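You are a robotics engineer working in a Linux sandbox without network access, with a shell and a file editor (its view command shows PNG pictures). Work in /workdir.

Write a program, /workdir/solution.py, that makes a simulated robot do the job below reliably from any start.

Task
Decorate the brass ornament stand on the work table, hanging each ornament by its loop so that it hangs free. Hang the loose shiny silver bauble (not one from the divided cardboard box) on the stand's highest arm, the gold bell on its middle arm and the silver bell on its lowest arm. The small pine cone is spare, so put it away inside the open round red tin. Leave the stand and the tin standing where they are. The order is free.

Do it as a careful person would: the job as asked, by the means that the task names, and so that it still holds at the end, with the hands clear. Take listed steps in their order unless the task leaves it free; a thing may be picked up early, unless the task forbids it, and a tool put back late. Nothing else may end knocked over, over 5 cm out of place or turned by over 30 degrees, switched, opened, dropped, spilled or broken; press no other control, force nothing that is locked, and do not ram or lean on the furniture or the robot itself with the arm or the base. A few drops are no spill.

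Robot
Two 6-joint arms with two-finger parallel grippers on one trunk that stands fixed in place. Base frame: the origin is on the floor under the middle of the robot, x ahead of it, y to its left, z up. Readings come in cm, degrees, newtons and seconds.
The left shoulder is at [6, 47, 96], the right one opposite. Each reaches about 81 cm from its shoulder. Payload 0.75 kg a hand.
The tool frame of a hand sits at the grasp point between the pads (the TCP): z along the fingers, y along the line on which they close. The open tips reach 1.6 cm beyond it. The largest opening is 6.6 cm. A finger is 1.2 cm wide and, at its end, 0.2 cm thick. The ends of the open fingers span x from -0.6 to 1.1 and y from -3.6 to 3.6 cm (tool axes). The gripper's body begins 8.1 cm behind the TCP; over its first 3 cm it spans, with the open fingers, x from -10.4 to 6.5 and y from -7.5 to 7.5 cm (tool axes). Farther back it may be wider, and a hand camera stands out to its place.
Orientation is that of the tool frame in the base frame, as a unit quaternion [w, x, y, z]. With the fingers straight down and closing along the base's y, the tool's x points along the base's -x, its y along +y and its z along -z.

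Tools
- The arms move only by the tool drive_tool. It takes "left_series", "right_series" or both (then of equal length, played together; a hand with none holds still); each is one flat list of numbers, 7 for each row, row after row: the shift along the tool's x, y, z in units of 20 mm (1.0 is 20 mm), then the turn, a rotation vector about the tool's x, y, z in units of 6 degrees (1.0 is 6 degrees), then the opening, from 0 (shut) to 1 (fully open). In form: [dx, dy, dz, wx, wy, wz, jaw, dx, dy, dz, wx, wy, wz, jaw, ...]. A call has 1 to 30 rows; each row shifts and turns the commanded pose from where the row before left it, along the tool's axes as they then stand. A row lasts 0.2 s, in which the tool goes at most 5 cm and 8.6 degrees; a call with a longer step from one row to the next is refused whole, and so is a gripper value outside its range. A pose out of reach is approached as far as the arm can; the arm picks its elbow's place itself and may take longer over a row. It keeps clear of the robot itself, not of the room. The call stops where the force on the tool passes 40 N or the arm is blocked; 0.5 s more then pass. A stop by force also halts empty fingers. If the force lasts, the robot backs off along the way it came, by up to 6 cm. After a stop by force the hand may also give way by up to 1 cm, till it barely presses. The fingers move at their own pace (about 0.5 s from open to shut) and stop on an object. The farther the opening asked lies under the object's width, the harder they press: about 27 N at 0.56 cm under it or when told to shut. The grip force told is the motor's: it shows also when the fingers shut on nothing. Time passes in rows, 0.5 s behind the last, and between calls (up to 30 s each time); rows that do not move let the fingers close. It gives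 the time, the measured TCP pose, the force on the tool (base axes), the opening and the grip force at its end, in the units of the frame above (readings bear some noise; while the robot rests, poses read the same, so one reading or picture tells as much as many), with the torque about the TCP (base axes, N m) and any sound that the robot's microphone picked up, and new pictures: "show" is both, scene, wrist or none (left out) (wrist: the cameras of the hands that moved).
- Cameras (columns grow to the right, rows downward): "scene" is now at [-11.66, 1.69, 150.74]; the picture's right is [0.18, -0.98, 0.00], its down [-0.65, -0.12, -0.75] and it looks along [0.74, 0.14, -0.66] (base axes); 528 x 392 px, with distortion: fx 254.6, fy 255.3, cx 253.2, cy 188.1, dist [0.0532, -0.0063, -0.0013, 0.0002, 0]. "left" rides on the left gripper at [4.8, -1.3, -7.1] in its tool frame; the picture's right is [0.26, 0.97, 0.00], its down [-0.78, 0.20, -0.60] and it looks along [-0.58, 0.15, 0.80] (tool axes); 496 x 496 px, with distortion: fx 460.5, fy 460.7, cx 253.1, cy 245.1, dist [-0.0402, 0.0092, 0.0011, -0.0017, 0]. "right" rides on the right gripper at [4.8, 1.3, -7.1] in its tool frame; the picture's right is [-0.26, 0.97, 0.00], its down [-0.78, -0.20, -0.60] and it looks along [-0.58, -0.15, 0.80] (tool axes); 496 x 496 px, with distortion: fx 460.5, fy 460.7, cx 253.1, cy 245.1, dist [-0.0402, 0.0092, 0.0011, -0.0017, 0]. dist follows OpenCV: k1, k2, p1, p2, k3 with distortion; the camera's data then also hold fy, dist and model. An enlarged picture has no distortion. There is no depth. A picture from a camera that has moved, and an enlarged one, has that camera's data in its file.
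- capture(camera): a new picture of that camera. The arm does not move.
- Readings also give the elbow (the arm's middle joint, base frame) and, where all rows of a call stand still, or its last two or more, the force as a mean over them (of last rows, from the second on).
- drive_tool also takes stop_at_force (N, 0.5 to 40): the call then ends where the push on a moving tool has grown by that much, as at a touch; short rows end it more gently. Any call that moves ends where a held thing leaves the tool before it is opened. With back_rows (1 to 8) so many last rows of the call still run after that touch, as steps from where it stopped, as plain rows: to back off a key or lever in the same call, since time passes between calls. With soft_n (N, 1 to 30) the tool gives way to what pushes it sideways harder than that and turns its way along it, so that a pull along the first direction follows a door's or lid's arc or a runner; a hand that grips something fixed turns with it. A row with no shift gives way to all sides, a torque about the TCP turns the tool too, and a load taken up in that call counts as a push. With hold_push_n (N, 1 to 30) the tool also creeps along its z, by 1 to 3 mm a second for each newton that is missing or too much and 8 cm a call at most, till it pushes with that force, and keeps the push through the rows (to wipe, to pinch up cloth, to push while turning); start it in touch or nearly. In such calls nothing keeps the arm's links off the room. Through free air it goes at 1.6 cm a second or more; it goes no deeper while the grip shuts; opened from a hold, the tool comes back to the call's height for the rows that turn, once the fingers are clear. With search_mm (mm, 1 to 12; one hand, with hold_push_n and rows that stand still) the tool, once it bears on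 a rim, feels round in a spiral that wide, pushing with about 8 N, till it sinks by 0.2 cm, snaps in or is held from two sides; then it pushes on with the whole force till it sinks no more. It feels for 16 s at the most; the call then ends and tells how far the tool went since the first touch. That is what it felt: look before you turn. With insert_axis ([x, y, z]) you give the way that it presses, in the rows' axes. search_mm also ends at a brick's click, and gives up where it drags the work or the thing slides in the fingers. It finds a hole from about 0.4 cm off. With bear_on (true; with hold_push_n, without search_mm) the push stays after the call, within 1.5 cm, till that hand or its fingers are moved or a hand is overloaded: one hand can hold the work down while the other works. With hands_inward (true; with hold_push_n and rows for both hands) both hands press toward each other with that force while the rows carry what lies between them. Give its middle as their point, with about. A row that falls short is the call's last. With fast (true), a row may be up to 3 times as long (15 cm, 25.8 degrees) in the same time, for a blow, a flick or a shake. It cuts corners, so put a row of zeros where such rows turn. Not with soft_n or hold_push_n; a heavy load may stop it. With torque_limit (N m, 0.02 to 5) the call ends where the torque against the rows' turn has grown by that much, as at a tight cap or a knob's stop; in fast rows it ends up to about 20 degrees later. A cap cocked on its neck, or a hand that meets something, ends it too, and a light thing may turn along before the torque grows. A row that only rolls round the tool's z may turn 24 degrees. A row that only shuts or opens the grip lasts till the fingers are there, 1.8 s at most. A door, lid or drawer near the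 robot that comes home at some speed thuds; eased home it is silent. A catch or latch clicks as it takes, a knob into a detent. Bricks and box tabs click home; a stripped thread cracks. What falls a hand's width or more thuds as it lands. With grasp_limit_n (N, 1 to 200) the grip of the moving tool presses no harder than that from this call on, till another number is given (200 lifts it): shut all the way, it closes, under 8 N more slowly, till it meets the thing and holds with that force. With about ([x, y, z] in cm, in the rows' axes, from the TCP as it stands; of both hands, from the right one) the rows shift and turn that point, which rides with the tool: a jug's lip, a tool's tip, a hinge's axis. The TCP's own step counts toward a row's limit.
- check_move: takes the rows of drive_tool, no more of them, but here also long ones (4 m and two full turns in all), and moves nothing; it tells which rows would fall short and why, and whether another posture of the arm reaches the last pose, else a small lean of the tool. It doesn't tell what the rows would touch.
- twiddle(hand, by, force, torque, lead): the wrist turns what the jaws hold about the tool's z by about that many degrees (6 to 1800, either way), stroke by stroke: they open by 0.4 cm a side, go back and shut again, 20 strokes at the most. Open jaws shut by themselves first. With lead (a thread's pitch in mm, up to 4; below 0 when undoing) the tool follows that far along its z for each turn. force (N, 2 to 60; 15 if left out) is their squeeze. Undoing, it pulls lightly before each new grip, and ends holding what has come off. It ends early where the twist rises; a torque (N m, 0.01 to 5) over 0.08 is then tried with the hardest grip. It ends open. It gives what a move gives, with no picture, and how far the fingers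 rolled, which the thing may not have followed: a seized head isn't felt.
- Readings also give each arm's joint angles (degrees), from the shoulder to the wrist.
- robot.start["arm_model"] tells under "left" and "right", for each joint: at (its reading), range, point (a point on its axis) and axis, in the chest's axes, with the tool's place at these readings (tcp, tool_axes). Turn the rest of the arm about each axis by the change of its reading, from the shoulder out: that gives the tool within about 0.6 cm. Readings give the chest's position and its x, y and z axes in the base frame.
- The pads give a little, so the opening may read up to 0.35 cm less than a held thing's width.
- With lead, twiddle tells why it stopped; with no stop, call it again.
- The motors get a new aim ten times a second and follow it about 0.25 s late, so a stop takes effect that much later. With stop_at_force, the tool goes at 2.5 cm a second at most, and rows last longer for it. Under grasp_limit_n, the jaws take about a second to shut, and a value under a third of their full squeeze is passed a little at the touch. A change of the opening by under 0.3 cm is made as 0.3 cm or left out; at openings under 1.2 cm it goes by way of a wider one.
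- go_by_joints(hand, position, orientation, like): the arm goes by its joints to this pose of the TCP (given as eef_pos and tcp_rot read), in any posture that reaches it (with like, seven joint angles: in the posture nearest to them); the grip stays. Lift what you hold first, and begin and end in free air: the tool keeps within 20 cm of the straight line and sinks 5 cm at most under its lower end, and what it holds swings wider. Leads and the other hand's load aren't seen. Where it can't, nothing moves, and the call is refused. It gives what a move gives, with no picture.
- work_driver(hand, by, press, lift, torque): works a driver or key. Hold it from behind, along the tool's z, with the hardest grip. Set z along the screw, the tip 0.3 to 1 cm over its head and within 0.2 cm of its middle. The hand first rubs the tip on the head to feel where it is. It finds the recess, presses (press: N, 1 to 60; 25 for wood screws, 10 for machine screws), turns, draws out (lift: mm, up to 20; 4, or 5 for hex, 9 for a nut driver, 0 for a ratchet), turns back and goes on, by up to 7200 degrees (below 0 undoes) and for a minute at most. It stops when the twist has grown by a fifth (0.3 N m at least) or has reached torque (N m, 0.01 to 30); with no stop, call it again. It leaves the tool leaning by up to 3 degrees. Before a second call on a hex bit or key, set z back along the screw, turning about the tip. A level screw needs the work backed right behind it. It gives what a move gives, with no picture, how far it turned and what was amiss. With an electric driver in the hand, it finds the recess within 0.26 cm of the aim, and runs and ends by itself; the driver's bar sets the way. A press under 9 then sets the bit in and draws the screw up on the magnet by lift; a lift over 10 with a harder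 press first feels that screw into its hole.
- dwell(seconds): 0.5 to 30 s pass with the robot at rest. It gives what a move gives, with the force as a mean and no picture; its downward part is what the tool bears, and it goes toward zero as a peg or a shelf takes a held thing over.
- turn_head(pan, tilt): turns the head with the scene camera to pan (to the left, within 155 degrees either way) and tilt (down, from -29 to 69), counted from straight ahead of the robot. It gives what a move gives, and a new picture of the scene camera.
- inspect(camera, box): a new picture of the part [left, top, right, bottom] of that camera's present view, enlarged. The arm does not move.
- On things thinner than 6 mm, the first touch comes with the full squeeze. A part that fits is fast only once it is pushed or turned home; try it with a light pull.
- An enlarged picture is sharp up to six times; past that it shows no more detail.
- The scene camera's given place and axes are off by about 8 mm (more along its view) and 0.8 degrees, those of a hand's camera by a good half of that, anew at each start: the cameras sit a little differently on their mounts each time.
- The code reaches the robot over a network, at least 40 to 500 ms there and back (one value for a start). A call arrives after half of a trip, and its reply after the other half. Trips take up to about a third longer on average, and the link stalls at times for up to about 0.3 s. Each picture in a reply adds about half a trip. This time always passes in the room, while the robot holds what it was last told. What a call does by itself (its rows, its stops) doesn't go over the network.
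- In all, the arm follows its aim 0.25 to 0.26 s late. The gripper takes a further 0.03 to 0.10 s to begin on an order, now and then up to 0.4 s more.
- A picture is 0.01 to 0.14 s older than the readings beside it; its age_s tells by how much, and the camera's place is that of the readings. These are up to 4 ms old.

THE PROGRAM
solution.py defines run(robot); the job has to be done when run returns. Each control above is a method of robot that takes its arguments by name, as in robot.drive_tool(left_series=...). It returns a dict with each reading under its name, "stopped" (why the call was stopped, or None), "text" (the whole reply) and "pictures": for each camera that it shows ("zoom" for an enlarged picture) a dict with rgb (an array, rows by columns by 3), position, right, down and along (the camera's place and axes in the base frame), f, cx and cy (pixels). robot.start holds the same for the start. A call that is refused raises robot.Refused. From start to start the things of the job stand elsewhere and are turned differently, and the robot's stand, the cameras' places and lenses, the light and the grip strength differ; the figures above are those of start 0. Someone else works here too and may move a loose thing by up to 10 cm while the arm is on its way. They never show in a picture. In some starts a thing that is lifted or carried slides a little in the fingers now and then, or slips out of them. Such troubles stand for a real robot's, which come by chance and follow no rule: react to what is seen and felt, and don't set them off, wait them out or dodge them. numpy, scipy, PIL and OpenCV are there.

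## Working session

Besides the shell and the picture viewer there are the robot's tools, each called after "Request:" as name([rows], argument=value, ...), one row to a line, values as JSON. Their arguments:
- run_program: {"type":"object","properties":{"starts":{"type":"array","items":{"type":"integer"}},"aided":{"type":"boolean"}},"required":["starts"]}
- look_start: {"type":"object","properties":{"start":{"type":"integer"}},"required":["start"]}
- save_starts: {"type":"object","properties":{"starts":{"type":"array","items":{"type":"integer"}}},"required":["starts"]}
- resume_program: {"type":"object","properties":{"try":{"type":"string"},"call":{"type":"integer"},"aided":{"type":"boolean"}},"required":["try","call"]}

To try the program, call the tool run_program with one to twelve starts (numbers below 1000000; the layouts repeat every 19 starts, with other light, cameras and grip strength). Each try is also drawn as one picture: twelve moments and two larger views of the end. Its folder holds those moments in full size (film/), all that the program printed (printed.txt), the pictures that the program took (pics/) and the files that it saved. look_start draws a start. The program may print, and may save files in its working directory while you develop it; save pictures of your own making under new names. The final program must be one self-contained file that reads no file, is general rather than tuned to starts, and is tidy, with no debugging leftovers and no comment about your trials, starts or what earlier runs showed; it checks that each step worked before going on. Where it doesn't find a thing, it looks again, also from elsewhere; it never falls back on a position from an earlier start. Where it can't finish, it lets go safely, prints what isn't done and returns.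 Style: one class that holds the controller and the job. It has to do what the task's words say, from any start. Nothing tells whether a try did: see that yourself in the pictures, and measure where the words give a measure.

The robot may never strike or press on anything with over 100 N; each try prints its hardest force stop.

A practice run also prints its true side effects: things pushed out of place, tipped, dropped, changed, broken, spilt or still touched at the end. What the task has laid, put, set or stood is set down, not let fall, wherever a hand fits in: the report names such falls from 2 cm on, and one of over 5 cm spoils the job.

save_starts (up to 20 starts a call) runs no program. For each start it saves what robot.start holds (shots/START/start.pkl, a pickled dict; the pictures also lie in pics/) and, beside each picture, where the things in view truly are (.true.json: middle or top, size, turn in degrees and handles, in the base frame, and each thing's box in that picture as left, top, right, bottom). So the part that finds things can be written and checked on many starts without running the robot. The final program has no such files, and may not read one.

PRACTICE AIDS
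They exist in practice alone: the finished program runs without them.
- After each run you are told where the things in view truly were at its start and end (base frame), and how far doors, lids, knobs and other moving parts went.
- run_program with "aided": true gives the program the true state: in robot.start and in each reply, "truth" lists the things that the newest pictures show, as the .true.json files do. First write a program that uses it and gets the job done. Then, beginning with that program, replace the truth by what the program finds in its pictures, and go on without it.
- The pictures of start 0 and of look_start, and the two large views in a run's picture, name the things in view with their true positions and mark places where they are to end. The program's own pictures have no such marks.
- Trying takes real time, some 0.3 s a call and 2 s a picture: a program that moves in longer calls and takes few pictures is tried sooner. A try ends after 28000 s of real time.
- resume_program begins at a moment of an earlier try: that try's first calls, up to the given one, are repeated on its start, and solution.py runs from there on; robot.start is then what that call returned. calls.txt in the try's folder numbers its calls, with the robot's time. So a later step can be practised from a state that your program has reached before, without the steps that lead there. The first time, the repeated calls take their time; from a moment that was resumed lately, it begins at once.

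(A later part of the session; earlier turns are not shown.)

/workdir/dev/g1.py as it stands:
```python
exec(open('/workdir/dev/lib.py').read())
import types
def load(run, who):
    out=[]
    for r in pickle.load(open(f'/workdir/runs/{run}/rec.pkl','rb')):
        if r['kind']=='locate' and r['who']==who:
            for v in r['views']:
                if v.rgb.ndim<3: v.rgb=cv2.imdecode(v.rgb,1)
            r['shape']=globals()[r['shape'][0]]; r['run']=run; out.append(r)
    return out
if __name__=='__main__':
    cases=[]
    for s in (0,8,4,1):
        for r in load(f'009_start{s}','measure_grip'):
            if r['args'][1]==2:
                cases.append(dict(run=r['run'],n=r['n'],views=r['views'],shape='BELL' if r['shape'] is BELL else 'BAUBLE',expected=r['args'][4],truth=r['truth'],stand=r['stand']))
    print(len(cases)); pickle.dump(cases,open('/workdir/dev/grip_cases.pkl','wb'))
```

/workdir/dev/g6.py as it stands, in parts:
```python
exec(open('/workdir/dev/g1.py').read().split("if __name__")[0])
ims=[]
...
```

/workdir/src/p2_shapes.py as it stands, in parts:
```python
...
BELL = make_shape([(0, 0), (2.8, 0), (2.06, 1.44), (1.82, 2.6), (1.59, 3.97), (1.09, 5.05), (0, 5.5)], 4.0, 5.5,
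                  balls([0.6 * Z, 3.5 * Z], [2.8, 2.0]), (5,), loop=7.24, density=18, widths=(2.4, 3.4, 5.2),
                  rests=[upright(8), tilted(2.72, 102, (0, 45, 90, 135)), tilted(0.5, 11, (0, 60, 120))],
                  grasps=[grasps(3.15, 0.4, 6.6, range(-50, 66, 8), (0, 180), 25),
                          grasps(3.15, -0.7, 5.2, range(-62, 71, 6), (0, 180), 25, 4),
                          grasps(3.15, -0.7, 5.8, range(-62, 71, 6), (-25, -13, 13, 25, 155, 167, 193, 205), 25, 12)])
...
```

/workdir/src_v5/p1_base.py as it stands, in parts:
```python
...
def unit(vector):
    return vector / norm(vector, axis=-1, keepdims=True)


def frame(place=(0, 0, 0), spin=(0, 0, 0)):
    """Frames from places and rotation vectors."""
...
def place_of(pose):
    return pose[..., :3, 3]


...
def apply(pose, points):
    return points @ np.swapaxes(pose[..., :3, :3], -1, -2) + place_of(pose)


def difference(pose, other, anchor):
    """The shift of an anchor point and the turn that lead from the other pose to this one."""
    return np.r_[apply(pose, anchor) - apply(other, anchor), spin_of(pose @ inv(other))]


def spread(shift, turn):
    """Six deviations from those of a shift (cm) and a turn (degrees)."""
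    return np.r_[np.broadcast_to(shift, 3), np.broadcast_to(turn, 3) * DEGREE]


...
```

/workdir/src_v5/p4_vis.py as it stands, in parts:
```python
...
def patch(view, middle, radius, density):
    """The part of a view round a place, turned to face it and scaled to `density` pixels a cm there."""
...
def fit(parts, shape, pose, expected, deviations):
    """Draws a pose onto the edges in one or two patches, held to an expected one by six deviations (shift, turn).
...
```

View /workdir/v/m.png

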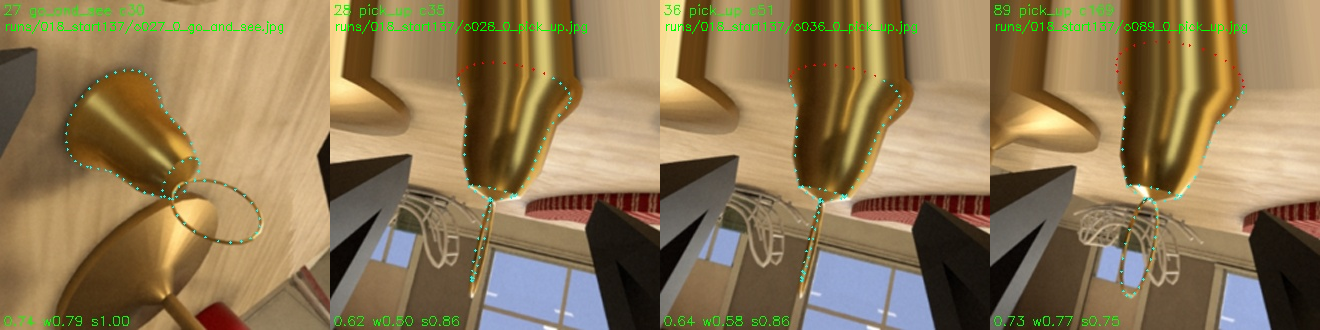

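```bash
cd /workdir; cat > /tmp/p1.py <<'E'
__name__='x'
exec(open('/workdir/dev/g1.py').read())
for r in load('018_start137','pick_up'):
    if r['n'] in (28,36,89):
        g=r['args'][0][0]; v=r['views'][0]; line=unit((apply(g,BELL.middle)-place_of(v.pose))*[1,1,0])
        for sd in 3,0.5:
          for s in (-1,-.5,0,.5,1):
            P=frame(s*line)@g; f=fit([patch(v,apply(P,BELL.middle),BELL.size+1.5,18)],BELL,P,g,spread([sd,sd,.25],2))
            print(r['n'],sd,s,'score %.3f share %.2f wire %.2f seen %.2f'%(f.score,f.share,f.wire_share,f.seen),difference(f.pose,g,BELL.middle)[:3].round(1))
E
OMP_NUM_THREADS=1 timeout 300 python3 /tmp/p1.py | grep -v "^36"
```

```text
28 3 -1 score 0.302 share 0.64 wire 0.52 seen 0.86 [ 1.1 -1.4 -0.1]
28 3 -0.5 score 0.290 share 0.62 wire 0.50 seen 0.86 [ 1.  -1.3 -0.1]
28 3 0 score 0.284 share 0.62 wire 0.50 seen 0.86 [ 1.  -1.3 -0.1]
28 3 0.5 score 0.277 share 0.61 wire 0.48 seen 0.86 [ 1.  -1.3 -0.1]
28 3 1 score 0.267 share 0.59 wire 0.47 seen 0.86 [ 1.  -1.3 -0.1]
28 0.5 -1 score 0.213 share 0.55 wire 0.51 seen 0.82 [ 0.5 -0.5  0. ]
28 0.5 -0.5 score 0.204 share 0.54 wire 0.51 seen 0.82 [ 0.5 -0.5  0. ]
28 0.5 0 score 0.208 share 0.54 wire 0.51 seen 0.82 [ 0.5 -0.5  0. ]
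28 0.5 0.5 score 0.207 share 0.54 wire 0.51 seen 0.82 [ 0.5 -0.5  0. ]
28 0.5 1 score 0.207 share 0.54 wire 0.50 seen 0.82 [ 0.5 -0.5  0. ]
89 3 -1 score 0.366 share 0.72 wire 0.78 seen 0.76 [0.  0.4 0.2]
89 3 -0.5 score 0.363 share 0.72 wire 0.78 seen 0.75 [0.  0.4 0.2]
89 3 0 score 0.371 share 0.73 wire 0.77 seen 0.75 [0.  0.4 0.2]
89 3 0.5 score 0.361 share 0.72 wire 0.76 seen 0.75 [0.  0.5 0.2]
89 3 1 score 0.362 share 0.72 wire 0.76 seen 0.75 [0.  0.5 0.2]
89 0.5 -1 score 0.370 share 0.73 wire 0.79 seen 0.76 [0.  0.4 0.2]
89 0.5 -0.5 score 0.369 share 0.72 wire 0.78 seen 0.76 [0.  0.4 0.2]
89 0.5 0 score 0.365 share 0.72 wire 0.77 seen 0.76 [0.1 0.4 0.2]
89 0.5 0.5 score 0.357 share 0.71 wire 0.77 seen 0.76 [0.  0.4 0.2]
89 0.5 1 score 0.356 share 0.71 wire 0.76 seen 0.76 [0.  0.4 0.2]
```

```bash
cd /workdir && wc -l src/*.py && cat src/p2_shapes.py && cat src/p6_find.py
```

```text
   91 src/p1_base.py
  109 src/p2_shapes.py
  124 src/p3_arm.py
  364 src/p4_vis.py
  329 src/p5_job.py
  132 src/p6_find.py
  417 src/p7_job.py
 1566 total
# ---------------------------------------------------------------- the things

TABLE_HEIGHT = 76.0
LOOP_RADIUS, WIRE_RADIUS = 1.88, 0.08
ROD_RADIUS, ROD_LENGTH, ROD_TIP = 0.25, 10.0, np.array([10.8, 0, 0.8])
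ARMS = {'highest': frame(33 * Z), 'middle': frame(26 * Z, -65 * DEGREE * Z), 'lowest': frame(20 * Z, 65 * DEGREE * Z)}
RING = circle(48)[:, [0, 2, 1]]
LEANS = np.vstack([frame(spin=tilt * circle(1 + int(105 * np.sin(tilt)))) for tilt in np.arange(0, np.pi, 0.06)])


def make_shape(profile, middle, size, solid=None, creases=(), rods=(), loop=None, ball=None, pitch=0.25, **more):
    """A turned body (radius and height pairs, from the foot up) with straight rods, a wire loop or a ball.

    All of it lies within `size` of the height `middle` on its axis; `solid` holds spheres that stand for it. A loose
    thing also has its ways to rest, its grasps and the least, usual and most width that the fingers hold it by."""
    points, tangents, radii = [np.zeros((0, 3))], [np.zeros((0, 3))], [np.zeros(0)]
    for start, end, radius, gap in rods:
        count = max(2, round(norm(end - start) / gap))
        points.append(start + np.outer((np.arange(count) + 0.5) / count, end - start))
        tangents.append(np.tile(unit(end - start), (count, 1)))
        radii.append(np.full(count, radius))
    if loop:
        points.append(loop * Z + LOOP_RADIUS * RING)
        tangents.append(np.cross(RING, Y))
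        radii.append(np.full(len(RING), WIRE_RADIUS))
    return Data(profile=np.array(profile, float), middle=middle * Z, size=size, solid=solid, creases=creases, loop=loop,
                ball=ball, pitch=pitch, leans=LEANS if ball else frame()[None],
                wires=(np.vstack(points), np.vstack(tangents), np.concatenate(radii)), **more)


def make_stand():
    rods = [(3.3 * Z, 35.9 * Z, 0.55, 1.0)]
    solid = [balls(np.linspace(3 * Z, 38 * Z, 24), 0.9), balls(6.5 * circle(18) + 0.2 * Z, 1.1),
             balls(3.6 * circle(7) - 0.5 * Z, 2.3)]
    for arm in ARMS.values():
        root, bend, tip = apply(arm, np.array([0.9 * X, ROD_LENGTH * X, ROD_TIP]))
        rods += [(root, bend, ROD_RADIUS, 0.5), (bend, tip, ROD_RADIUS, 0.3)]
        solid.append(balls([*np.linspace(root, bend, 8), tip], 0.45))
    profile = [(0, 0), (7.5, 0), (7.5, 0.8), (1.6, 1.8), (0.55, 3), (0, 3.01), (0, 36.09), (0.55, 36.1), (1, 37.1),
               (0, 38.5)]
    boxes = Data(frames=np.array([frame(19 * Z)] + [arm @ frame(5.4 * X) for arm in ARMS.values()]),
                 halves=np.array([19 * Z] + [5.4 * X] * 3), radii=np.array([0.5, 0.15, 0.15, 0.15]))
    return make_shape(profile, 20, 22, np.vstack(solid), (2,), rods, pitch=0.5, density=11, boxes=boxes,
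                      rests=[about(Z, np.arange(0, 360, 6) * DEGREE)])


def make_fingers(opening):
    """The edges of both fingertips that a hand's camera sees, in the tool frame."""
    inner, outer = np.array([-0.17, opening / 2, 1.6]), np.array([0.82, opening / 2, 1.6])
    ridge = outer + 0.16 * Y
    edges = [(inner, outer, 0.06), (inner, inner + [-1.21, 0.33, -3.5], 0.15), (ridge, ridge + [0.41, 0.85, -2], 0.08)]
    return make_shape([(0, 0), (0, 0.01)], 1.0, 4.5,
                      rods=[(a * side, b * side, 0, gap) for a, b, gap in edges for side in ([1, 1, 1], [1, -1, 1])])


def upright(count):
    return about(Z, np.arange(count) * np.pi / count)


def tilted(height, tilt, rolls):
    roll, heading = grid(rolls, np.arange(0, 360, 22.5)) * DEGREE
    return frame(height * Z) @ about(Z, heading) @ about(X, tilt * DEGREE) @ about(Z, roll)


def grasps(height, depth, opening, pitches, rolls, best_pitch, cost=0):
    """Tool poses in a thing's own frame, with costs, that hold it at a height on its axis, `depth` behind the TCP."""
    bearing, pitch, roll = grid(range(0, 360, 12), pitches, rolls)
    poses = (frame(height * Z) @ about(Z, bearing * DEGREE) @ about(Y, (90 + pitch) * DEGREE)
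             @ about(Z, roll * DEGREE) @ frame([-0.25, 0, depth]))
    return Data(poses=poses, costs=cost + ((pitch - best_pitch) / 45) ** 2, opening=opening)


STAND = make_stand()
BELL = make_shape([(0, 0), (2.8, 0), (2.06, 1.44), (1.82, 2.6), (1.59, 3.97), (1.09, 5.05), (0, 5.5)], 4.0, 5.5,
                  balls([0.6 * Z, 3.5 * Z], [2.8, 2.0]), (5,), loop=7.24, density=18, widths=(2.4, 3.4, 5.2),
                  rests=[upright(8), tilted(2.72, 102, (0, 45, 90, 135)), tilted(0.5, 11, (0, 60, 120))],
                  grasps=[grasps(3.15, 0.4, 6.6, range(-50, 66, 8), (0, 180), 25),
                          grasps(3.15, -0.7, 5.2, range(-62, 71, 6), (0, 180), 25, 4),
                          grasps(3.15, -0.7, 5.8, range(-62, 71, 6), (-25, -13, 13, 25, 155, 167, 193, 205), 25, 12)])
BAUBLE = make_shape([(0, 2.9), (0.57, 2.9), (0.57, 3.72), (0, 3.72)], 0, 7.0, balls(0 * Z, 3.0), (2,), loop=5.6,
                    ball=3.0, density=18, widths=(4.8, 5.7, 6.3),
                    rests=[tilted(3.0, 113, (0,)), tilted(3.0, 103, (45, 90, 135))],
                    grasps=[grasps(0, 0.4, 6.6, range(-60, 61, 10), range(0, 360, 15), 0),
                            grasps(0, -0.7, 6.6, range(-75, 66, 10), range(0, 360, 10), 0, 5)])
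CONE = make_shape([(0, 0), (1, 0), (2, 1), (2.25, 2.2), (2, 3.7), (1.2, 5.2), (0.5, 6.2), (0, 6.2)], 4.0, 6.0,
                  balls([2.2 * Z, 4.4 * Z], [2.5, 1.8]), loop=8.0, density=6, widths=(2.4, 4.3, 5.6),
                  rests=[upright(8), tilted(2.7, 100, (0, 60, 120))],
                  grasps=[grasps(3.7, -0.6, 6.6, range(-60, 81, 10), (0, 180), 40),
                          grasps(3.0, -0.8, 6.0, range(-60, 81, 7), np.r_[-30:31:15, 150:211:15], 40, 6)])
TIN = make_shape([(0, 0), (5.05, 0), (5.05, 5.45), (0, 5.45)], 2.75, 6.0,
                 balls([5.1 * circle(40) + height * Z for height in (2.8, 5.3)], 0.15), (2,), pitch=0.4, density=12,
                 rests=[upright(1)])

# A thing's name, shape and arm, and the least and most that it is brighter, warmer and greener than the table.
THINGS = [('tin', TIN, None, [-3, 0.1, -2], [-0.4, 2, -0.22]),
          ('gold bell', BELL, 'middle', [-1.3, 0.2, -0.03], [0.3, 1.2, 0.4]),
          ('silver bauble', BAUBLE, 'highest', [-0.8, -0.6, -0.15], [0.6, 0.12, 0.12]),
          ('pine cone', CONE, None, [-1.8, -0.3, -0.16], [-0.62, 0.2, 0.08]),
          ('silver bell', BELL, 'lowest', [-0.68, -0.5, -0.1], [0.5, 0.2, 0.1])]


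def solid_loop(shape):
    return balls(shape.loop * Z + LOOP_RADIUS * RING[::4], 0.3) if shape.loop else np.zeros((0, 4))


def solid_of(shape):
    return np.vstack([shape.solid, solid_loop(shape)])


    # ------------------------------------------------------------ finding things

    def cells(self):
        """Spots at the table's height that cover what the arms can reach."""
        spots = grid(range(24, 90, CELL), range(-48, 49, CELL), [self.table()]).T
        return spots[np.min([norm(spots - shoulder(hand), axis=1) for hand in OTHER], 0) < 84]

    def track_stand(self, view):
        """Makes sure of the stand in a view from the head, and searches for it if it is not where it was."""
        if self.stand_found and self.learn_from_stand(view):
            return True
        found = search(view, STAND, self.cells(), STAND.rests[0][::15], lambda pose: True, lambda spot: spot)
        if not found:
            return False
        for _ in range(2):
            found = locate([view], STAND, found.pose @ STAND.rests[0], 0.8, STAND.density, spread(2, [1.5, 1.5, 20]))
        if found.share < 0.55:
            return False
        before = self.stand()
        self.state[STAND_POSE] = *place_of(found.pose)[:2], self.table(), np.arctan2(found.pose[1, 0], found.pose[0, 0])
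        self.covariance[STAND_POSE, STAND_POSE] += np.diag([25, 25, 0, 0.1])
        self.learn(view, found, self.stand, spread(0.1, 0.1))
        self.stand_found = True
        for thing in self.ornaments:
            if thing.arm and thing.placed and thing.pose is not None:
                thing.pose = self.stand() @ inv(before) @ thing.pose
        return True

    def find_stand(self):
        """Turns the head until it sees the stand, and gives that view."""
        for pan, tilt in (0, 45), (0, 38), (20, 45), (-20, 45):
            self.scene = make_view(self.call('turn_head', pan=pan, tilt=tilt)['pictures']['scene'])
            view = self.zoom(apply(about(Z, pan * DEGREE), WORKPLACE), 100, 2)
            if self.track_stand(view):
                return view
        raise RuntimeError('the stand is not found')

    def crossing(self, thing, pose):
        """Where along its arm the rod's line passes the plane of the loop, and how far from the loop's middle."""
        loop = inv(self.stand() @ ARMS[thing.arm]) @ pose @ frame(thing.shape.loop * Z)
        along = place_of(loop) @ loop[:3, 1] / (loop[0, 1] + 1e-9)
        return along, norm(along * X - place_of(loop))

    def screens(self, thing):
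        """Boxes for the stand and for the other things that hang on it."""
        hung = [cubes(carried(other.pose, other.shape.solid)) for other in self.ornaments
                if other.arm and other.placed and other is not thing]
        return joined(altered(STAND.boxes, frames=self.stand() @ STAND.boxes.frames), *hung)

    def screened(self, view, thing):
        return altered(view, boxes=joined(view.boxes, self.screens(thing)))

    def find_hanging(self, view, thing):
        """The fit of an ornament that hangs free from its arm, or None."""
        arm, (along, yaw) = self.stand() @ ARMS[thing.arm], grid((5, 6.5, 8, 9.5), range(40, 141, 20))
        guesses = arm @ frame(np.outer(along, X) - (HANG_DEPTH + thing.shape.loop) * Z) @ about(Z, yaw * DEGREE)
        found = locate([view], thing.shape, guesses, 0.8, 12, spread([1, 1, 0.3], [5, 5, 25]))
        along, aside, _ = apply(inv(arm) @ found.pose, thing.shape.loop * Z)
        hangs = 3 < along < ROD_TIP[0] + 0.5 and abs(aside) < 2 and found.pose[2, 2] > 0.95
        return found if hangs and found.share > 0.55 and found.seen > 0.55 else None

    def confirm(self, view, thing):
        """Whether a view shows a thing where it was left, or the cone in the tin; notes its pose and if it is done."""
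        shape, found = thing.shape, None
        if thing.placed and thing.arm:
            found = self.find_hanging(view, thing)
        elif thing.pose is not None and not thing.placed:
            found = locate_resting(view, shape, self.spot_under(shape, thing.pose), 2.5, min(shape.density, 10),
                                   thing.pose)
            found = found if is_clear(found) and has_tint(view, thing, found.pose) else None
        if not found and shape is CONE and self.tin.pose is not None and is_filled(view, self.tin.pose):
            found, thing.placed = self.tin, True
        if found:
            thing.pose, thing.done = found.pose, thing.placed
        return bool(found)

    def seek(self, view, thing, others, least):
        """Whether a thing is found on the table, away from the others, with at least a share of its outline."""
        shape, best = thing.shape, None
        taken = [apply(other.pose, other.shape.middle) for other in others]

        def plausible(pose):
            apart = all(norm(apply(pose, shape.middle) - middle) > 3.5 for middle in taken)
            return apart and has_tint(view, thing, pose)

        for guesses in [shape.rests[0]] + [rests[::3] for rests in shape.rests[1:]]:
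            found = search(view, shape, self.cells(), guesses, plausible, self.ground)
            if found and (not best or found.score > best.score):
                best = found
            if best and best.share > 0.62:
                break
        if not best or best.share < least:
            return False
        thing.pose, thing.placed, thing.done = best.pose, False, False
        return True

    def examine(self, view, things, last=False):
        """Notes where the things are in a view, and gives those that it does not show. All are first sought where they
        were, so that none is mistaken for another. Only as a last resort do doubtful fits count, and are hung things
        sought that the view hides."""
        views = {thing.name: self.screened(view, thing) for thing in things}
        missing = [thing for thing in things if not self.confirm(views[thing.name], thing)]
        for thing in missing[:]:
            others = [other for other in self.things if other.pose is not None and other not in missing]
            marks = apply(thing.pose, solid_of(thing.shape)[:, :3]) if thing.placed and not last else None
            if marks is None or in_sight(views[thing.name], marks).mean() > 0.7:
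                if self.seek(views[thing.name], thing, others, 0.5 if last else 0.6):
                    missing.remove(thing)
        return missing

    def survey(self, things):
        """Looks for things from the head and then, for those that are still missing, from the hands."""
        views = [self.zoom(WORKPLACE, 100, 2)]
        self.covariance[STAND_POSE, STAND_POSE] += np.diag(NUDGE ** 2)
        self.track_stand(views[0])
        missing = self.examine(views[0], things)
        for hand, target, slopes in [('left', [0, 10, 14], (20, 30, 40)), ('right', [0, -12, 5], (40, 50, 60)),
                                     ('left', [14, 14, 5], (40, 50, 60)), ('right', [14, -10, 5], (40, 50, 60))]:
            if missing:
                options = self.viewpoints(hand, place_of(self.stand()) + target, (34, 40), slopes, 4)
                self.visit(hand, options, 3 * norm(options.joints - PARKED, axis=1))
                views.append(self.look(hand))
                self.learn_from_stand(views[-1])
                missing = self.examine(views[-1], missing)
                self.park(hand)
        for view in reversed(views):
            missing = self.examine(view, missing, last=True)
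        for thing in missing:
            thing.tries += MOST_TRIES // 2 + 1
            thing.done = False
            if not thing.placed:
                thing.pose = None
```

```bash
cd /workdir && cat src/p7_job.py
```

```text
    # ------------------------------------------------------------ planning

    def feasible(self, hand, stages, costs, openings, spheres, least=-0.25, margin=2.5, limit=np.inf):
        """Of the options, each with a tool pose and an opening in every stage, gives the indices, joints and costs of
        those that the arm reaches with the least room and that cost less than the limit. A near brush is dear."""
        kept, joints = np.arange(len(costs)), np.zeros((len(costs), 0, 6))
        for tools in stages:
            joints = np.concatenate([joints, self.joints_for(hand, tools[kept])[:, None]], 1)
            total = costs[kept] + strain(joints).max(1)
            good = (total < limit) & (np.ptp(joints, axis=1).max(1) < 45 * DEGREE)
            kept, joints, costs_so_far = kept[good], joints[good], total[good]
        room, total = np.full(len(kept), margin), costs_so_far
        for stage in np.roll(range(len(stages)), 2):
            room = np.minimum(room, self.room(hand, joints[:, stage], openings[stage], spheres))
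            total = costs_so_far + 8 * (1 - room / margin) ** 2 + 30 * np.maximum(0.3 - room, 0)
            good = (room > least) & (total < limit)
            kept, joints, room, costs_so_far, total = (each[good] for each in (kept, joints, room, costs_so_far, total))
        return kept, joints, total

    def gaps(self, thing, poses):
        """How far a thing's body is from the stand and the other things in each of the poses."""
        spheres, body = self.clutter(thing), thing.shape.solid
        centres = body[:, :3] @ poses[:, :3, :3].swapaxes(1, 2) + poses[:, None, :3, 3]
        return (norm(centres[:, :, None] - spheres[:, :3], axis=-1) - body[:, 3:] - spheres[:, 3]).min((1, 2))

    def goals(self, thing):
        """The poses in which a thing may be let go, their costs, and the shifts from them to the stages on the way."""
        if not thing.arm:
            return self.tin_goals()
        arm = self.stand() @ ARMS[thing.arm]
        yaw, side, lean, sway = grid(range(-40, 41, 10), (-90, 90), range(-30, 31, 10),
                                     (-60, -45, -32, -20, -10, 0, 10, 20, 32, 45, 60))
        poses = (arm @ frame([HANG_AT, 0, RELEASE_HEIGHT], np.outer(sway * DEGREE, X)) @ about(Y, lean * DEGREE)
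                 @ about(Z, (side + yaw) * DEGREE) @ frame(-thing.shape.loop * Z))
        costs = (yaw / 22) ** 2 + (lean / 14) ** 2 + (sway / 16) ** 2
        rise = (THREAD_HEIGHT - RELEASE_HEIGHT) * Z
        good = (np.hypot(yaw, lean) < 46) & (self.gaps(thing, poses) > 0) & (self.gaps(thing, frame(rise) @ poses) > 0)
        return Data(poses=poses[good], costs=costs[good], opening=FULL_OPENING, final=True,
                    shifts=[rise + (ENTRY_AT - HANG_AT) * arm[:3, 0], rise, 0 * Z])

    def tin_goals(self):
        if self.tin.pose is None:
            raise RuntimeError('the tin is not found')
        x, y, z, yaw = grid((-1.2, 0, 1.2), (-1.2, 0, 1.2), (1.1, 1.9), range(0, 360, 15))
        level = frame(np.column_stack([x, y, z]), np.outer(yaw * DEGREE, Z))
        heading, tilt, roll = grid(range(0, 360, 30), (22, 45), range(0, 360, 30)) * DEGREE
        leaning = about(Z, heading) @ frame([-1, 0, 3.4]) @ about(Y, tilt) @ about(Z, roll) @ frame(-2.2 * Z)
        return Data(poses=frame(place_of(self.tin.pose)) @ np.vstack([level, leaning]), opening=5.4, final=True,
                    costs=np.r_[(x ** 2 + y ** 2) / 4 + 5 * (z - 1.1), 6 + 8 * tilt], shifts=[8 * Z, 6 * Z, 0 * Z])

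    def resting_goals(self, thing):
        """Poses in which a thing can be set down: in its first way or as it rests now, and on the table for sure,
        that is between spots that bore something. Lying, its loop should point at the robot."""
        shape, here = thing.shape, self.spot_under(thing.shape, thing.pose)
        known = np.array([here, place_of(self.stand())] + self.homes)
        spots = self.ground(np.unique((known[:, None] + known).reshape(-1, 3) / 2, axis=0))
        turns = about(Z, np.arange(0, 360, 24) * DEGREE)
        rests = np.vstack([turns @ shape.rests[0][0], turns @ grounded(shape, thing.pose)])
        poses = frame(0.3 * Z) @ np.vstack([resting_at(shape, rests, spot) for spot in spots])
        gaps = self.gaps(thing, poses)
        costs = (norm(place_of(poses) - here, axis=1) / 8 + np.maximum(4 - gaps, 0)
                 + (poses[:, 2, 2] < 0.9) * (0 if shape.ball else 8 + 2 * poses[:, 0, 2]))
        good = gaps > min(1.5, gaps.max() - 0.1)
        return Data(poses=poses[good], costs=costs[good], opening=shape.grasps[1].opening, final=False,
                    shifts=[LIFT * Z, 0 * Z])

    def delivery(self, hand, thing, grasps, costs, starts, goals, best=None):
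        """The cheapest pairing of a grasp with a goal, with the tool poses and joints of its stages, if it beats the
        best so far. `starts` are the postures from which the grasps set out."""
        costs, spheres = np.add.outer(costs, goals.costs).ravel(), self.obstacles(hand, thing)
        openings = [thing.shape.widths[1]] * len(goals.shifts) + [goals.opening] * 2
        for pairs in np.array_split(np.argsort(costs), len(costs) // 3000 + 1)[:40]:
            limit = best.cost if best else np.inf
            if not len(pairs) or costs[pairs[0]] + 1 > limit:
                break
            grasp, goal = divmod(pairs, len(goals.poses))
            tools = goals.poses[goal] @ grasps[grasp]
            stages = [frame(shift) @ tools for shift in goals.shifts] + [tools, tools @ frame(-APPROACH * Z)]
            swing = 1.5 * np.abs(self.joints_for(hand, stages[0]) - starts[grasp]).max(1)
            kept, joints, totals = self.feasible(hand, stages, costs[pairs] + swing, openings, spheres, limit=limit)
            if len(kept):
                pick = np.argmin(totals)
                best = Data(hand=hand, grasp=grasps[grasp[kept[pick]]], goal=goals.poses[goal[kept[pick]]], goals=goals,
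                            cost=totals[pick], tools=[stage[kept[pick]] for stage in stages], joints=joints[pick])
        return best

    def transfer(self, thing, pose, goals, hands):
        """The best way to take a thing from a pose to one of the goals, or None."""
        best, loop = None, carried(pose, solid_loop(thing.shape) - [0, 0, 0, 0.5])
        for kind, hand in product(thing.shape.grasps, hands):
            tools = pose @ kind.poses
            stages = [tools @ frame(-APPROACH * Z), tools, frame(LIFT * Z) @ tools]
            spheres, limit = np.vstack([self.obstacles(hand, thing), loop]), best.cost if best else np.inf
            kept, joints, costs = self.feasible(hand, stages, kind.costs, [kind.opening] * 3, spheres, limit=limit)
            order = np.argsort(costs)[:300]
            way = self.delivery(hand, thing, kind.poses[kept[order]], costs[order], joints[order, -1], goals, best)
            best = best if way is best else altered(way, opening=kind.opening)
        return best

    def plan(self, thing, hands):
        """A way to the thing's goal, or else a way to set it down for a better grasp, or None."""
        goals, on_table = self.goals(thing), frame(self.table() * Z) @ grounded(thing.shape, thing.pose)
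        pose = on_table if on_table[2, 3] > thing.pose[2, 3] else thing.pose
        direct = self.transfer(thing, pose, goals, hands)
        if direct and direct.cost < DIRECT_COST:
            return direct
        stops, first = self.resting_goals(thing), None
        for _ in range(6):
            step = self.transfer(thing, pose, stops, hands)
            if not step:
                break
            first, onward = first or step, self.transfer(thing, frame(-0.3 * Z) @ step.goal, goals, OTHER)
            if onward and (not direct or onward.cost < direct.cost - 6):
                return step
            turns = norm(spin_of(stops.poses @ inv(step.goal)), axis=1)
            apart = norm(place_of(stops.poses - step.goal), axis=1) / 6 + turns
            stops = altered(stops, costs=stops.costs + 8 * np.exp(-apart ** 2))
        return direct or first

    def redelivery(self, hand, thing, goals, near):
        """The stages to one of the goals with the thing as it now lies in the hand, little turned from a pose."""
        turns = norm(spin_of(goals.poses @ inv(near)), axis=1) / (20 * DEGREE)
        goals = altered(goals, costs=goals.costs + np.minimum(turns ** 2, 2 * turns))
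        plan = self.delivery(hand, thing, inv(thing.grip)[None], [0], self.joints(hand)[None], goals)
        if not plan:
            raise RuntimeError('its place is out of reach with this grip')
        return plan

    # ------------------------------------------------------------ picking up and letting go

    def accept(self, thing, found):
        """Takes a close look's fit as a resting thing's pose, and tells how far that is from the last one."""
        if found.share < 0.42 or found.seen < 0.3:
            raise RuntimeError(f'the {thing.name} is not where it was')
        before, thing.pose = thing.pose, found.pose
        return difference(thing.pose, before, thing.shape.middle)[:3]

    def go_and_see(self, hand, thing, near):
        """Looks at a resting thing from a posture near the given one, and from elsewhere until it shows well."""
        shape, eyes, fits, screens = thing.shape, [], [], cubes(self.clutter(thing) + [0, 0, 0, 0.2])
        for _ in range(3):
            options = self.viewpoints(hand, apply(thing.pose, shape.middle), (19, 24, 30), range(30, 81, 10), 2.5)
            marks = apply(thing.pose, np.vstack([shape.solid, solid_loop(shape)[::3]])[:, :3])
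            costs = (blindness(options.eyes, shape, thing.pose, eyes) + 2 * norm(options.joints - near, axis=1)
                     + 12 * hidden(options.eyes[:, None], marks[None], screens).mean(1))
            eyes.append(self.visit(hand, options, costs))
            view, spot = self.screened(self.look(hand), thing), self.spot_under(shape, thing.pose)
            fits.append(locate_resting(view, shape, spot, 3, shape.density, thing.pose))
            found = max(fits, key=lambda each: each.score)
            self.accept(thing, found)
            if found.wire_share > 0.55 or not thing.arm and found.share > 0.55:
                return

    def approach(self, thing, plan):
        return self.joints_for(plan.hand, thing.pose @ plan.grasp @ frame(-APPROACH * Z))

    def check_hold(self, hand, thing):
        if not thing.shape.widths[0] < self.opening(hand) < thing.shape.widths[2]:
            raise RuntimeError('it is not in the fingers')

    def pick_up(self, hand, thing, plan):
        """Closes in on a thing until two looks agree on where it lies, takes it and lifts it."""
        shape, tool = thing.shape, thing.pose @ plan.grasp
        if plan.opening < FULL_OPENING:
            self.set_jaw(hand, plan.opening)
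        for look in range(4):
            view = self.screened(self.look(hand), thing)
            found = locate([view], shape, thing.pose[None], 1.5, shape.density, spread([3, 3, 0.25], 2))
            moved = self.accept(thing, found)
            tool = frame(moved) @ tool
            if look == 3 or norm(moved) > 1.5:
                raise RuntimeError(f'the {thing.name} has moved')
            if look and norm(moved) < 0.5:
                break
            self.glide(hand, tool @ frame(-NEAR * Z))
            self.settle(hand, tool @ frame(-NEAR * Z), 0.2)
        self.glide(hand, tool)
        self.settle(hand, tool, 0.25)
        self.set_jaw(hand, 0)
        grip = inv(self.tool(hand)) @ thing.pose
        thing.grip = frame(-apply(grip, place_of(plan.grasp))[1] * Y) @ grip
        self.held[hand], thing.taken, thing.pose = thing, Data(tool=tool, grip=thing.grip, opening=plan.opening), None
        self.check_hold(hand, thing)
        self.glide(hand, frame(LIFT * Z) @ tool, 1.5)
        self.check_hold(hand, thing)

    def let_go(self, hand, thing, opening, retreat=True):
        tool = self.tool(hand)
        self.set_jaw(hand, opening)
        self.held[hand], thing.pose = None, tool @ thing.grip
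        if retreat:
            self.glide(hand, tool @ frame(-APPROACH * Z))

    def set_down(self, hand, thing, above, tool, opening):
        """Lowers a thing from above its goal and lets it go."""
        self.settle(hand, above, 0.3)
        self.glide(hand, tool)
        self.settle(hand, tool, 0.25)
        self.let_go(hand, thing, max(opening, self.opening(hand) + 1.3))

    def put_back(self, hand, thing):
        """Draws a thing's loop off the arm, if it is on it, and sets the thing down the way it was taken, but higher
        by what it has slid down in the fingers."""
        if thing.placed:
            self.move_loop(hand, thing, ENTRY_AT, THREAD_HEIGHT)
            thing.placed = False
        above, pose = frame(LIFT * Z) @ thing.taken.tool, thing.taken.tool @ thing.grip
        slid = np.clip(self.table() + (grounded(thing.shape, pose) - pose)[2, 3], 0.4, LIFT)
        self.travel(hand, self.joints_for(hand, above))
        thing.grip = thing.taken.grip
        self.set_down(hand, thing, above, frame(slid * Z) @ thing.taken.tool, thing.taken.opening)

    def let_down(self, hand, thing):
        """Lowers a thing straight down as far as there is room, and lets it go."""
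        path = self.joints_for(hand, frame(np.outer(np.arange(0, 50, 0.5), -Z)) @ self.tool(hand))
        room = self.room(hand, path, self.opening(hand), self.obstacles(hand), self.load(hand))
        free = (room >= min(room[0], 0)) & np.isfinite(strain(path))
        self.attempt(f'{hand} hand', self.follow, hand, path[:np.argmin(free)], FINE_PACE)
        self.let_go(hand, thing, FULL_OPENING)

    # ------------------------------------------------------------ hanging and stowing

    def watch(self, hand, thing, plan, shun=()):
        """Takes the free hand to where its camera sees the loop and the arm of the stand past the working hand."""
        target = apply(self.stand() @ ARMS[thing.arm], np.array([8, 0, -2]))
        postures = self.true_joints(plan.hand, plan.joints)
        options = self.viewpoints(hand, target, (27, 32, 38), range(0, 71, 10), 2.5,
                                  [arm_balls(plan.hand, joints) for joints in postures[::4]])
        rods = unit(apply(self.stand(), STAND.wires[0][::3]) - options.eyes[:, None])
        costs = (4 * (np.einsum('ijk,ik->ij', rods, unit(target - options.eyes)) < np.cos(26 * DEGREE)).mean(1)
                 + blindness(options.eyes, thing.shape, plan.goal, shun)
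                 + 0.3 * norm(options.joints - self.joints(hand), axis=1))
        for tool, joints in zip(plan.tools[:2], postures):
            marks = apply(tool @ inv(plan.grasp), solid_of(thing.shape)[:, :3])
            screens = joined(arm_boxes(plan.hand, joints, 4), self.screens(thing))
            costs += 8 * hidden(options.eyes[:, None], marks[None], screens).mean(1)
        return self.visit(hand, options, costs)

    def view_of_stand(self, hand):
        """A hand's view, corrected by the stand in it; or None, after a look from the head whether that has moved."""
        view = self.look(hand)
        if self.learn_from_stand(view):
            return view
        self.track_stand(self.zoom(WORKPLACE, 100, 2))
        return None

    def measure_grip(self, hand, thing):
        """Measures how the thing lies in the hand, from the free hand and the head; tells whether the loop was seen."""
        self.check_hold(hand, thing)
        views = [self.view_of_stand(OTHER[hand])]
        if not views[0]:
            return False
        tool, shape = self.tool(hand), thing.shape
        expected, head = tool @ thing.grip, self.screened(self.calibrated(altered(self.scene), 'scene'), thing)
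        if in_sight(head, apply(expected, shape.wires[0])).mean() > 0.4:
            views.append(self.zoom(apply(expected, shape.loop * Z), 28))
        views, deviations = [self.screened(view, thing) for view in views], spread(1.2, 25 if shape.ball else 12)
        swing, roll = grid(range(-60, 61, 15), (-25, 0, 25)) * DEGREE
        swung = tool @ about(Y, swing) @ about(Z, roll) @ thing.grip
        for guesses, leeway in (expected[None], 1), (swung, 2), (frame(-3.5 * Z) @ swung, 3):
            found = locate(views, shape, guesses, 2.5, shape.density, leeway * deviations, expected)
            if found.share > 0.45 and found.wire_share > (0.48 if shape.ball else 0.38):
                thing.grip = inv(tool) @ found.pose
                return True
        return False

    def line_up(self, hand, thing, plan, eyes):
        """Brings the loop before the tip of the arm until a look shows it in line with the rod."""
        for _ in range(9):
            seen = self.measure_grip(hand, thing)
            pose = self.tool(hand) @ thing.grip
            plan = self.redelivery(hand, thing, self.goals(thing), pose)
            error = difference(plan.tools[0] @ thing.grip, pose, thing.shape.loop * Z)
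            if seen and norm(error[:3]) < 0.8 and norm(error[3:]) < 10 * DEGREE:
                return plan
            if not seen and len(eyes) > 3:
                raise RuntimeError('the loop cannot be seen')
            if not seen:
                eyes.append(self.watch(OTHER[hand], thing, plan, eyes))
            self.travel(hand, plan.joints[0])
            self.settle(hand, plan.tools[0], 0.3)
        raise RuntimeError('the loop does not stay in line with the arm')

    def move_loop(self, hand, thing, along, height, pace=FINE_PACE):
        """Shifts the middle of the loop to a place along the thing's arm and above it."""
        tool = self.tool(hand)
        aim = apply(self.stand() @ ARMS[thing.arm], along * X + height * Z)
        self.glide(hand, frame(aim - apply(tool @ thing.grip, thing.shape.loop * Z)) @ tool, pace)

    def hang(self, hand, thing, plan, eye):
        eyes = [eye]
        if not self.view_of_stand(OTHER[hand]):
            plan = self.redelivery(hand, thing, self.goals(thing), plan.goal)
        self.travel(hand, plan.joints[0])
        for _ in range(3):
            plan = self.line_up(hand, thing, plan, eyes)
            entry, threaded = plan.tools[:2]
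            self.settle(hand, entry, 0.25)
            thing.placed = True
            self.glide(hand, threaded)
            seen = self.measure_grip(hand, thing)
            if not seen:
                eyes.append(self.watch(OTHER[hand], thing, plan, eyes))
                seen = self.measure_grip(hand, thing)
            along, off = self.crossing(thing, self.tool(hand) @ thing.grip)
            if seen and 4 < along < ROD_LENGTH and off < LOOP_RADIUS:
                self.move_loop(hand, thing, np.clip(along, HANG_AT, HANG_AT + 0.6), RELEASE_HEIGHT, 0.5)
                return self.let_go(hand, thing, FULL_OPENING)
            self.glide(hand, entry)
            thing.placed = False
        raise RuntimeError('the loop does not go onto the arm')

    def stow(self, hand, thing, plan):
        """Sets the thing down in the tin, once two looks from above it agree on where the tin stands."""
        self.travel(hand, plan.joints[0])
        for look in range(6):
            before, deviations = self.tin.pose, resting_deviations(self.tin.pose)
            views = [self.zoom(apply(before, TIN.middle), 44), self.look(hand)]
            found = locate(views[:1], TIN, before[None], 11, TIN.density, deviations)
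            moved = self.accept(self.tin, locate(views, TIN, found.pose[None], 0.5, TIN.density, deviations))
            plan = self.redelivery(hand, thing, self.goals(thing), plan.goal)
            self.check_hold(hand, thing)
            if look and norm(moved) < 0.5:
                self.set_down(hand, thing, *plan.tools[1:3], plan.goals.opening)
                thing.placed = True
                return
            self.travel(hand, plan.joints[1])
        raise RuntimeError('the tin does not stand still')

    def handle(self, thing):
        """Takes a thing to its goal, or sets it down where it can be grasped better."""
        plan = self.plan(thing, OTHER)
        if not plan:
            hand = min(OTHER, key=lambda each: norm(shoulder(each) - place_of(thing.pose)))
            self.go_and_see(hand, thing, PARKED)
            self.park(hand)
            plan = self.plan(thing, OTHER)
        if plan:
            self.go_and_see(plan.hand, thing, self.approach(thing, plan))
            plan = self.plan(thing, [plan.hand])
        if not plan:
            raise RuntimeError('no grasp leads to its place')
        hand, final = plan.hand, plan.goals.final
        self.travel(hand, self.approach(thing, plan))
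        eye = self.watch(OTHER[hand], thing, plan) if final and thing.arm else None
        self.pick_up(hand, thing, plan)
        plan = self.redelivery(hand, thing, plan.goals, plan.goal)
        if not final:
            self.travel(hand, plan.joints[0])
            self.set_down(hand, thing, *plan.tools[:2], plan.goals.opening)
        elif thing.arm:
            self.hang(hand, thing, plan, eye)
        else:
            self.stow(hand, thing, plan)

    # ------------------------------------------------------------ the whole job

    def clear_hand(self, hand, put_down):
        """Puts down what a hand still holds, opens it and parks its arm."""
        thing = self.held[hand]
        if thing:
            self.set_jaw(hand, 0)
        if thing and self.opening(hand) > 1:
            put_down(hand, thing)
        elif thing:
            self.let_go(hand, thing, FULL_OPENING, thing.placed)
            thing.pose = thing.pose if thing.placed else None
        self.park(hand)
        if self.jaw[hand] < FULL_OPENING:
            self.set_jaw(hand, FULL_OPENING)

    def attempt(self, name, step, *arguments):
        """Takes a step, and tells whether it worked."""
        try:
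            step(*arguments)
        except (RuntimeError, ValueError, cv2.error) as trouble:
            print(f'{name}: {trouble}')
            return False
        return True

    def clear_away(self):
        """Clears both hands; each gets several tries, since the other one may be in its way."""
        for put_down in [self.put_back] * 3 + [self.let_down] * 2:
            if all([self.attempt(f'{hand} hand', self.clear_hand, hand, put_down) for hand in OTHER]):
                return
        raise RuntimeError('the hands cannot be cleared')

    def work(self):
        for hand in OTHER:
            self.jump(hand, PARKED)
        self.examine(self.find_stand(), self.things)
        self.homes = [self.spot_under(thing.shape, thing.pose) for thing in self.things if thing.pose is not None]
        for hand in OTHER:
            if not self.attempt('calibration', self.calibrate, hand):
                self.clear_away()
                self.calibrate(hand)
        for _ in range(4 * MOST_TRIES):
            waiting = [thing for thing in self.ornaments if not thing.done and thing.tries < MOST_TRIES]
            checked = waiting or [thing for thing in self.ornaments if thing.done]
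            if not self.attempt('survey', self.survey, [self.tin] + checked):
                self.clear_away()
            ready = [thing for thing in checked if not thing.placed and thing.pose is not None]
            if ready:
                thing = min(ready, key=lambda each: each.tries // 3)
                thing.tries += 1
                self.attempt(thing.name, self.handle, thing)
                self.clear_away()
            elif not waiting and all(thing.done or thing.tries >= MOST_TRIES for thing in checked):
                return


def run(robot):
    job = Decorator(robot)
    job.attempt('stopped', job.work)
    for thing in job.ornaments:
        if not thing.done:
            print(f'Not done: the {thing.name} is not seen', f'on the {thing.arm} arm.' if thing.arm else 'in the tin.')
```

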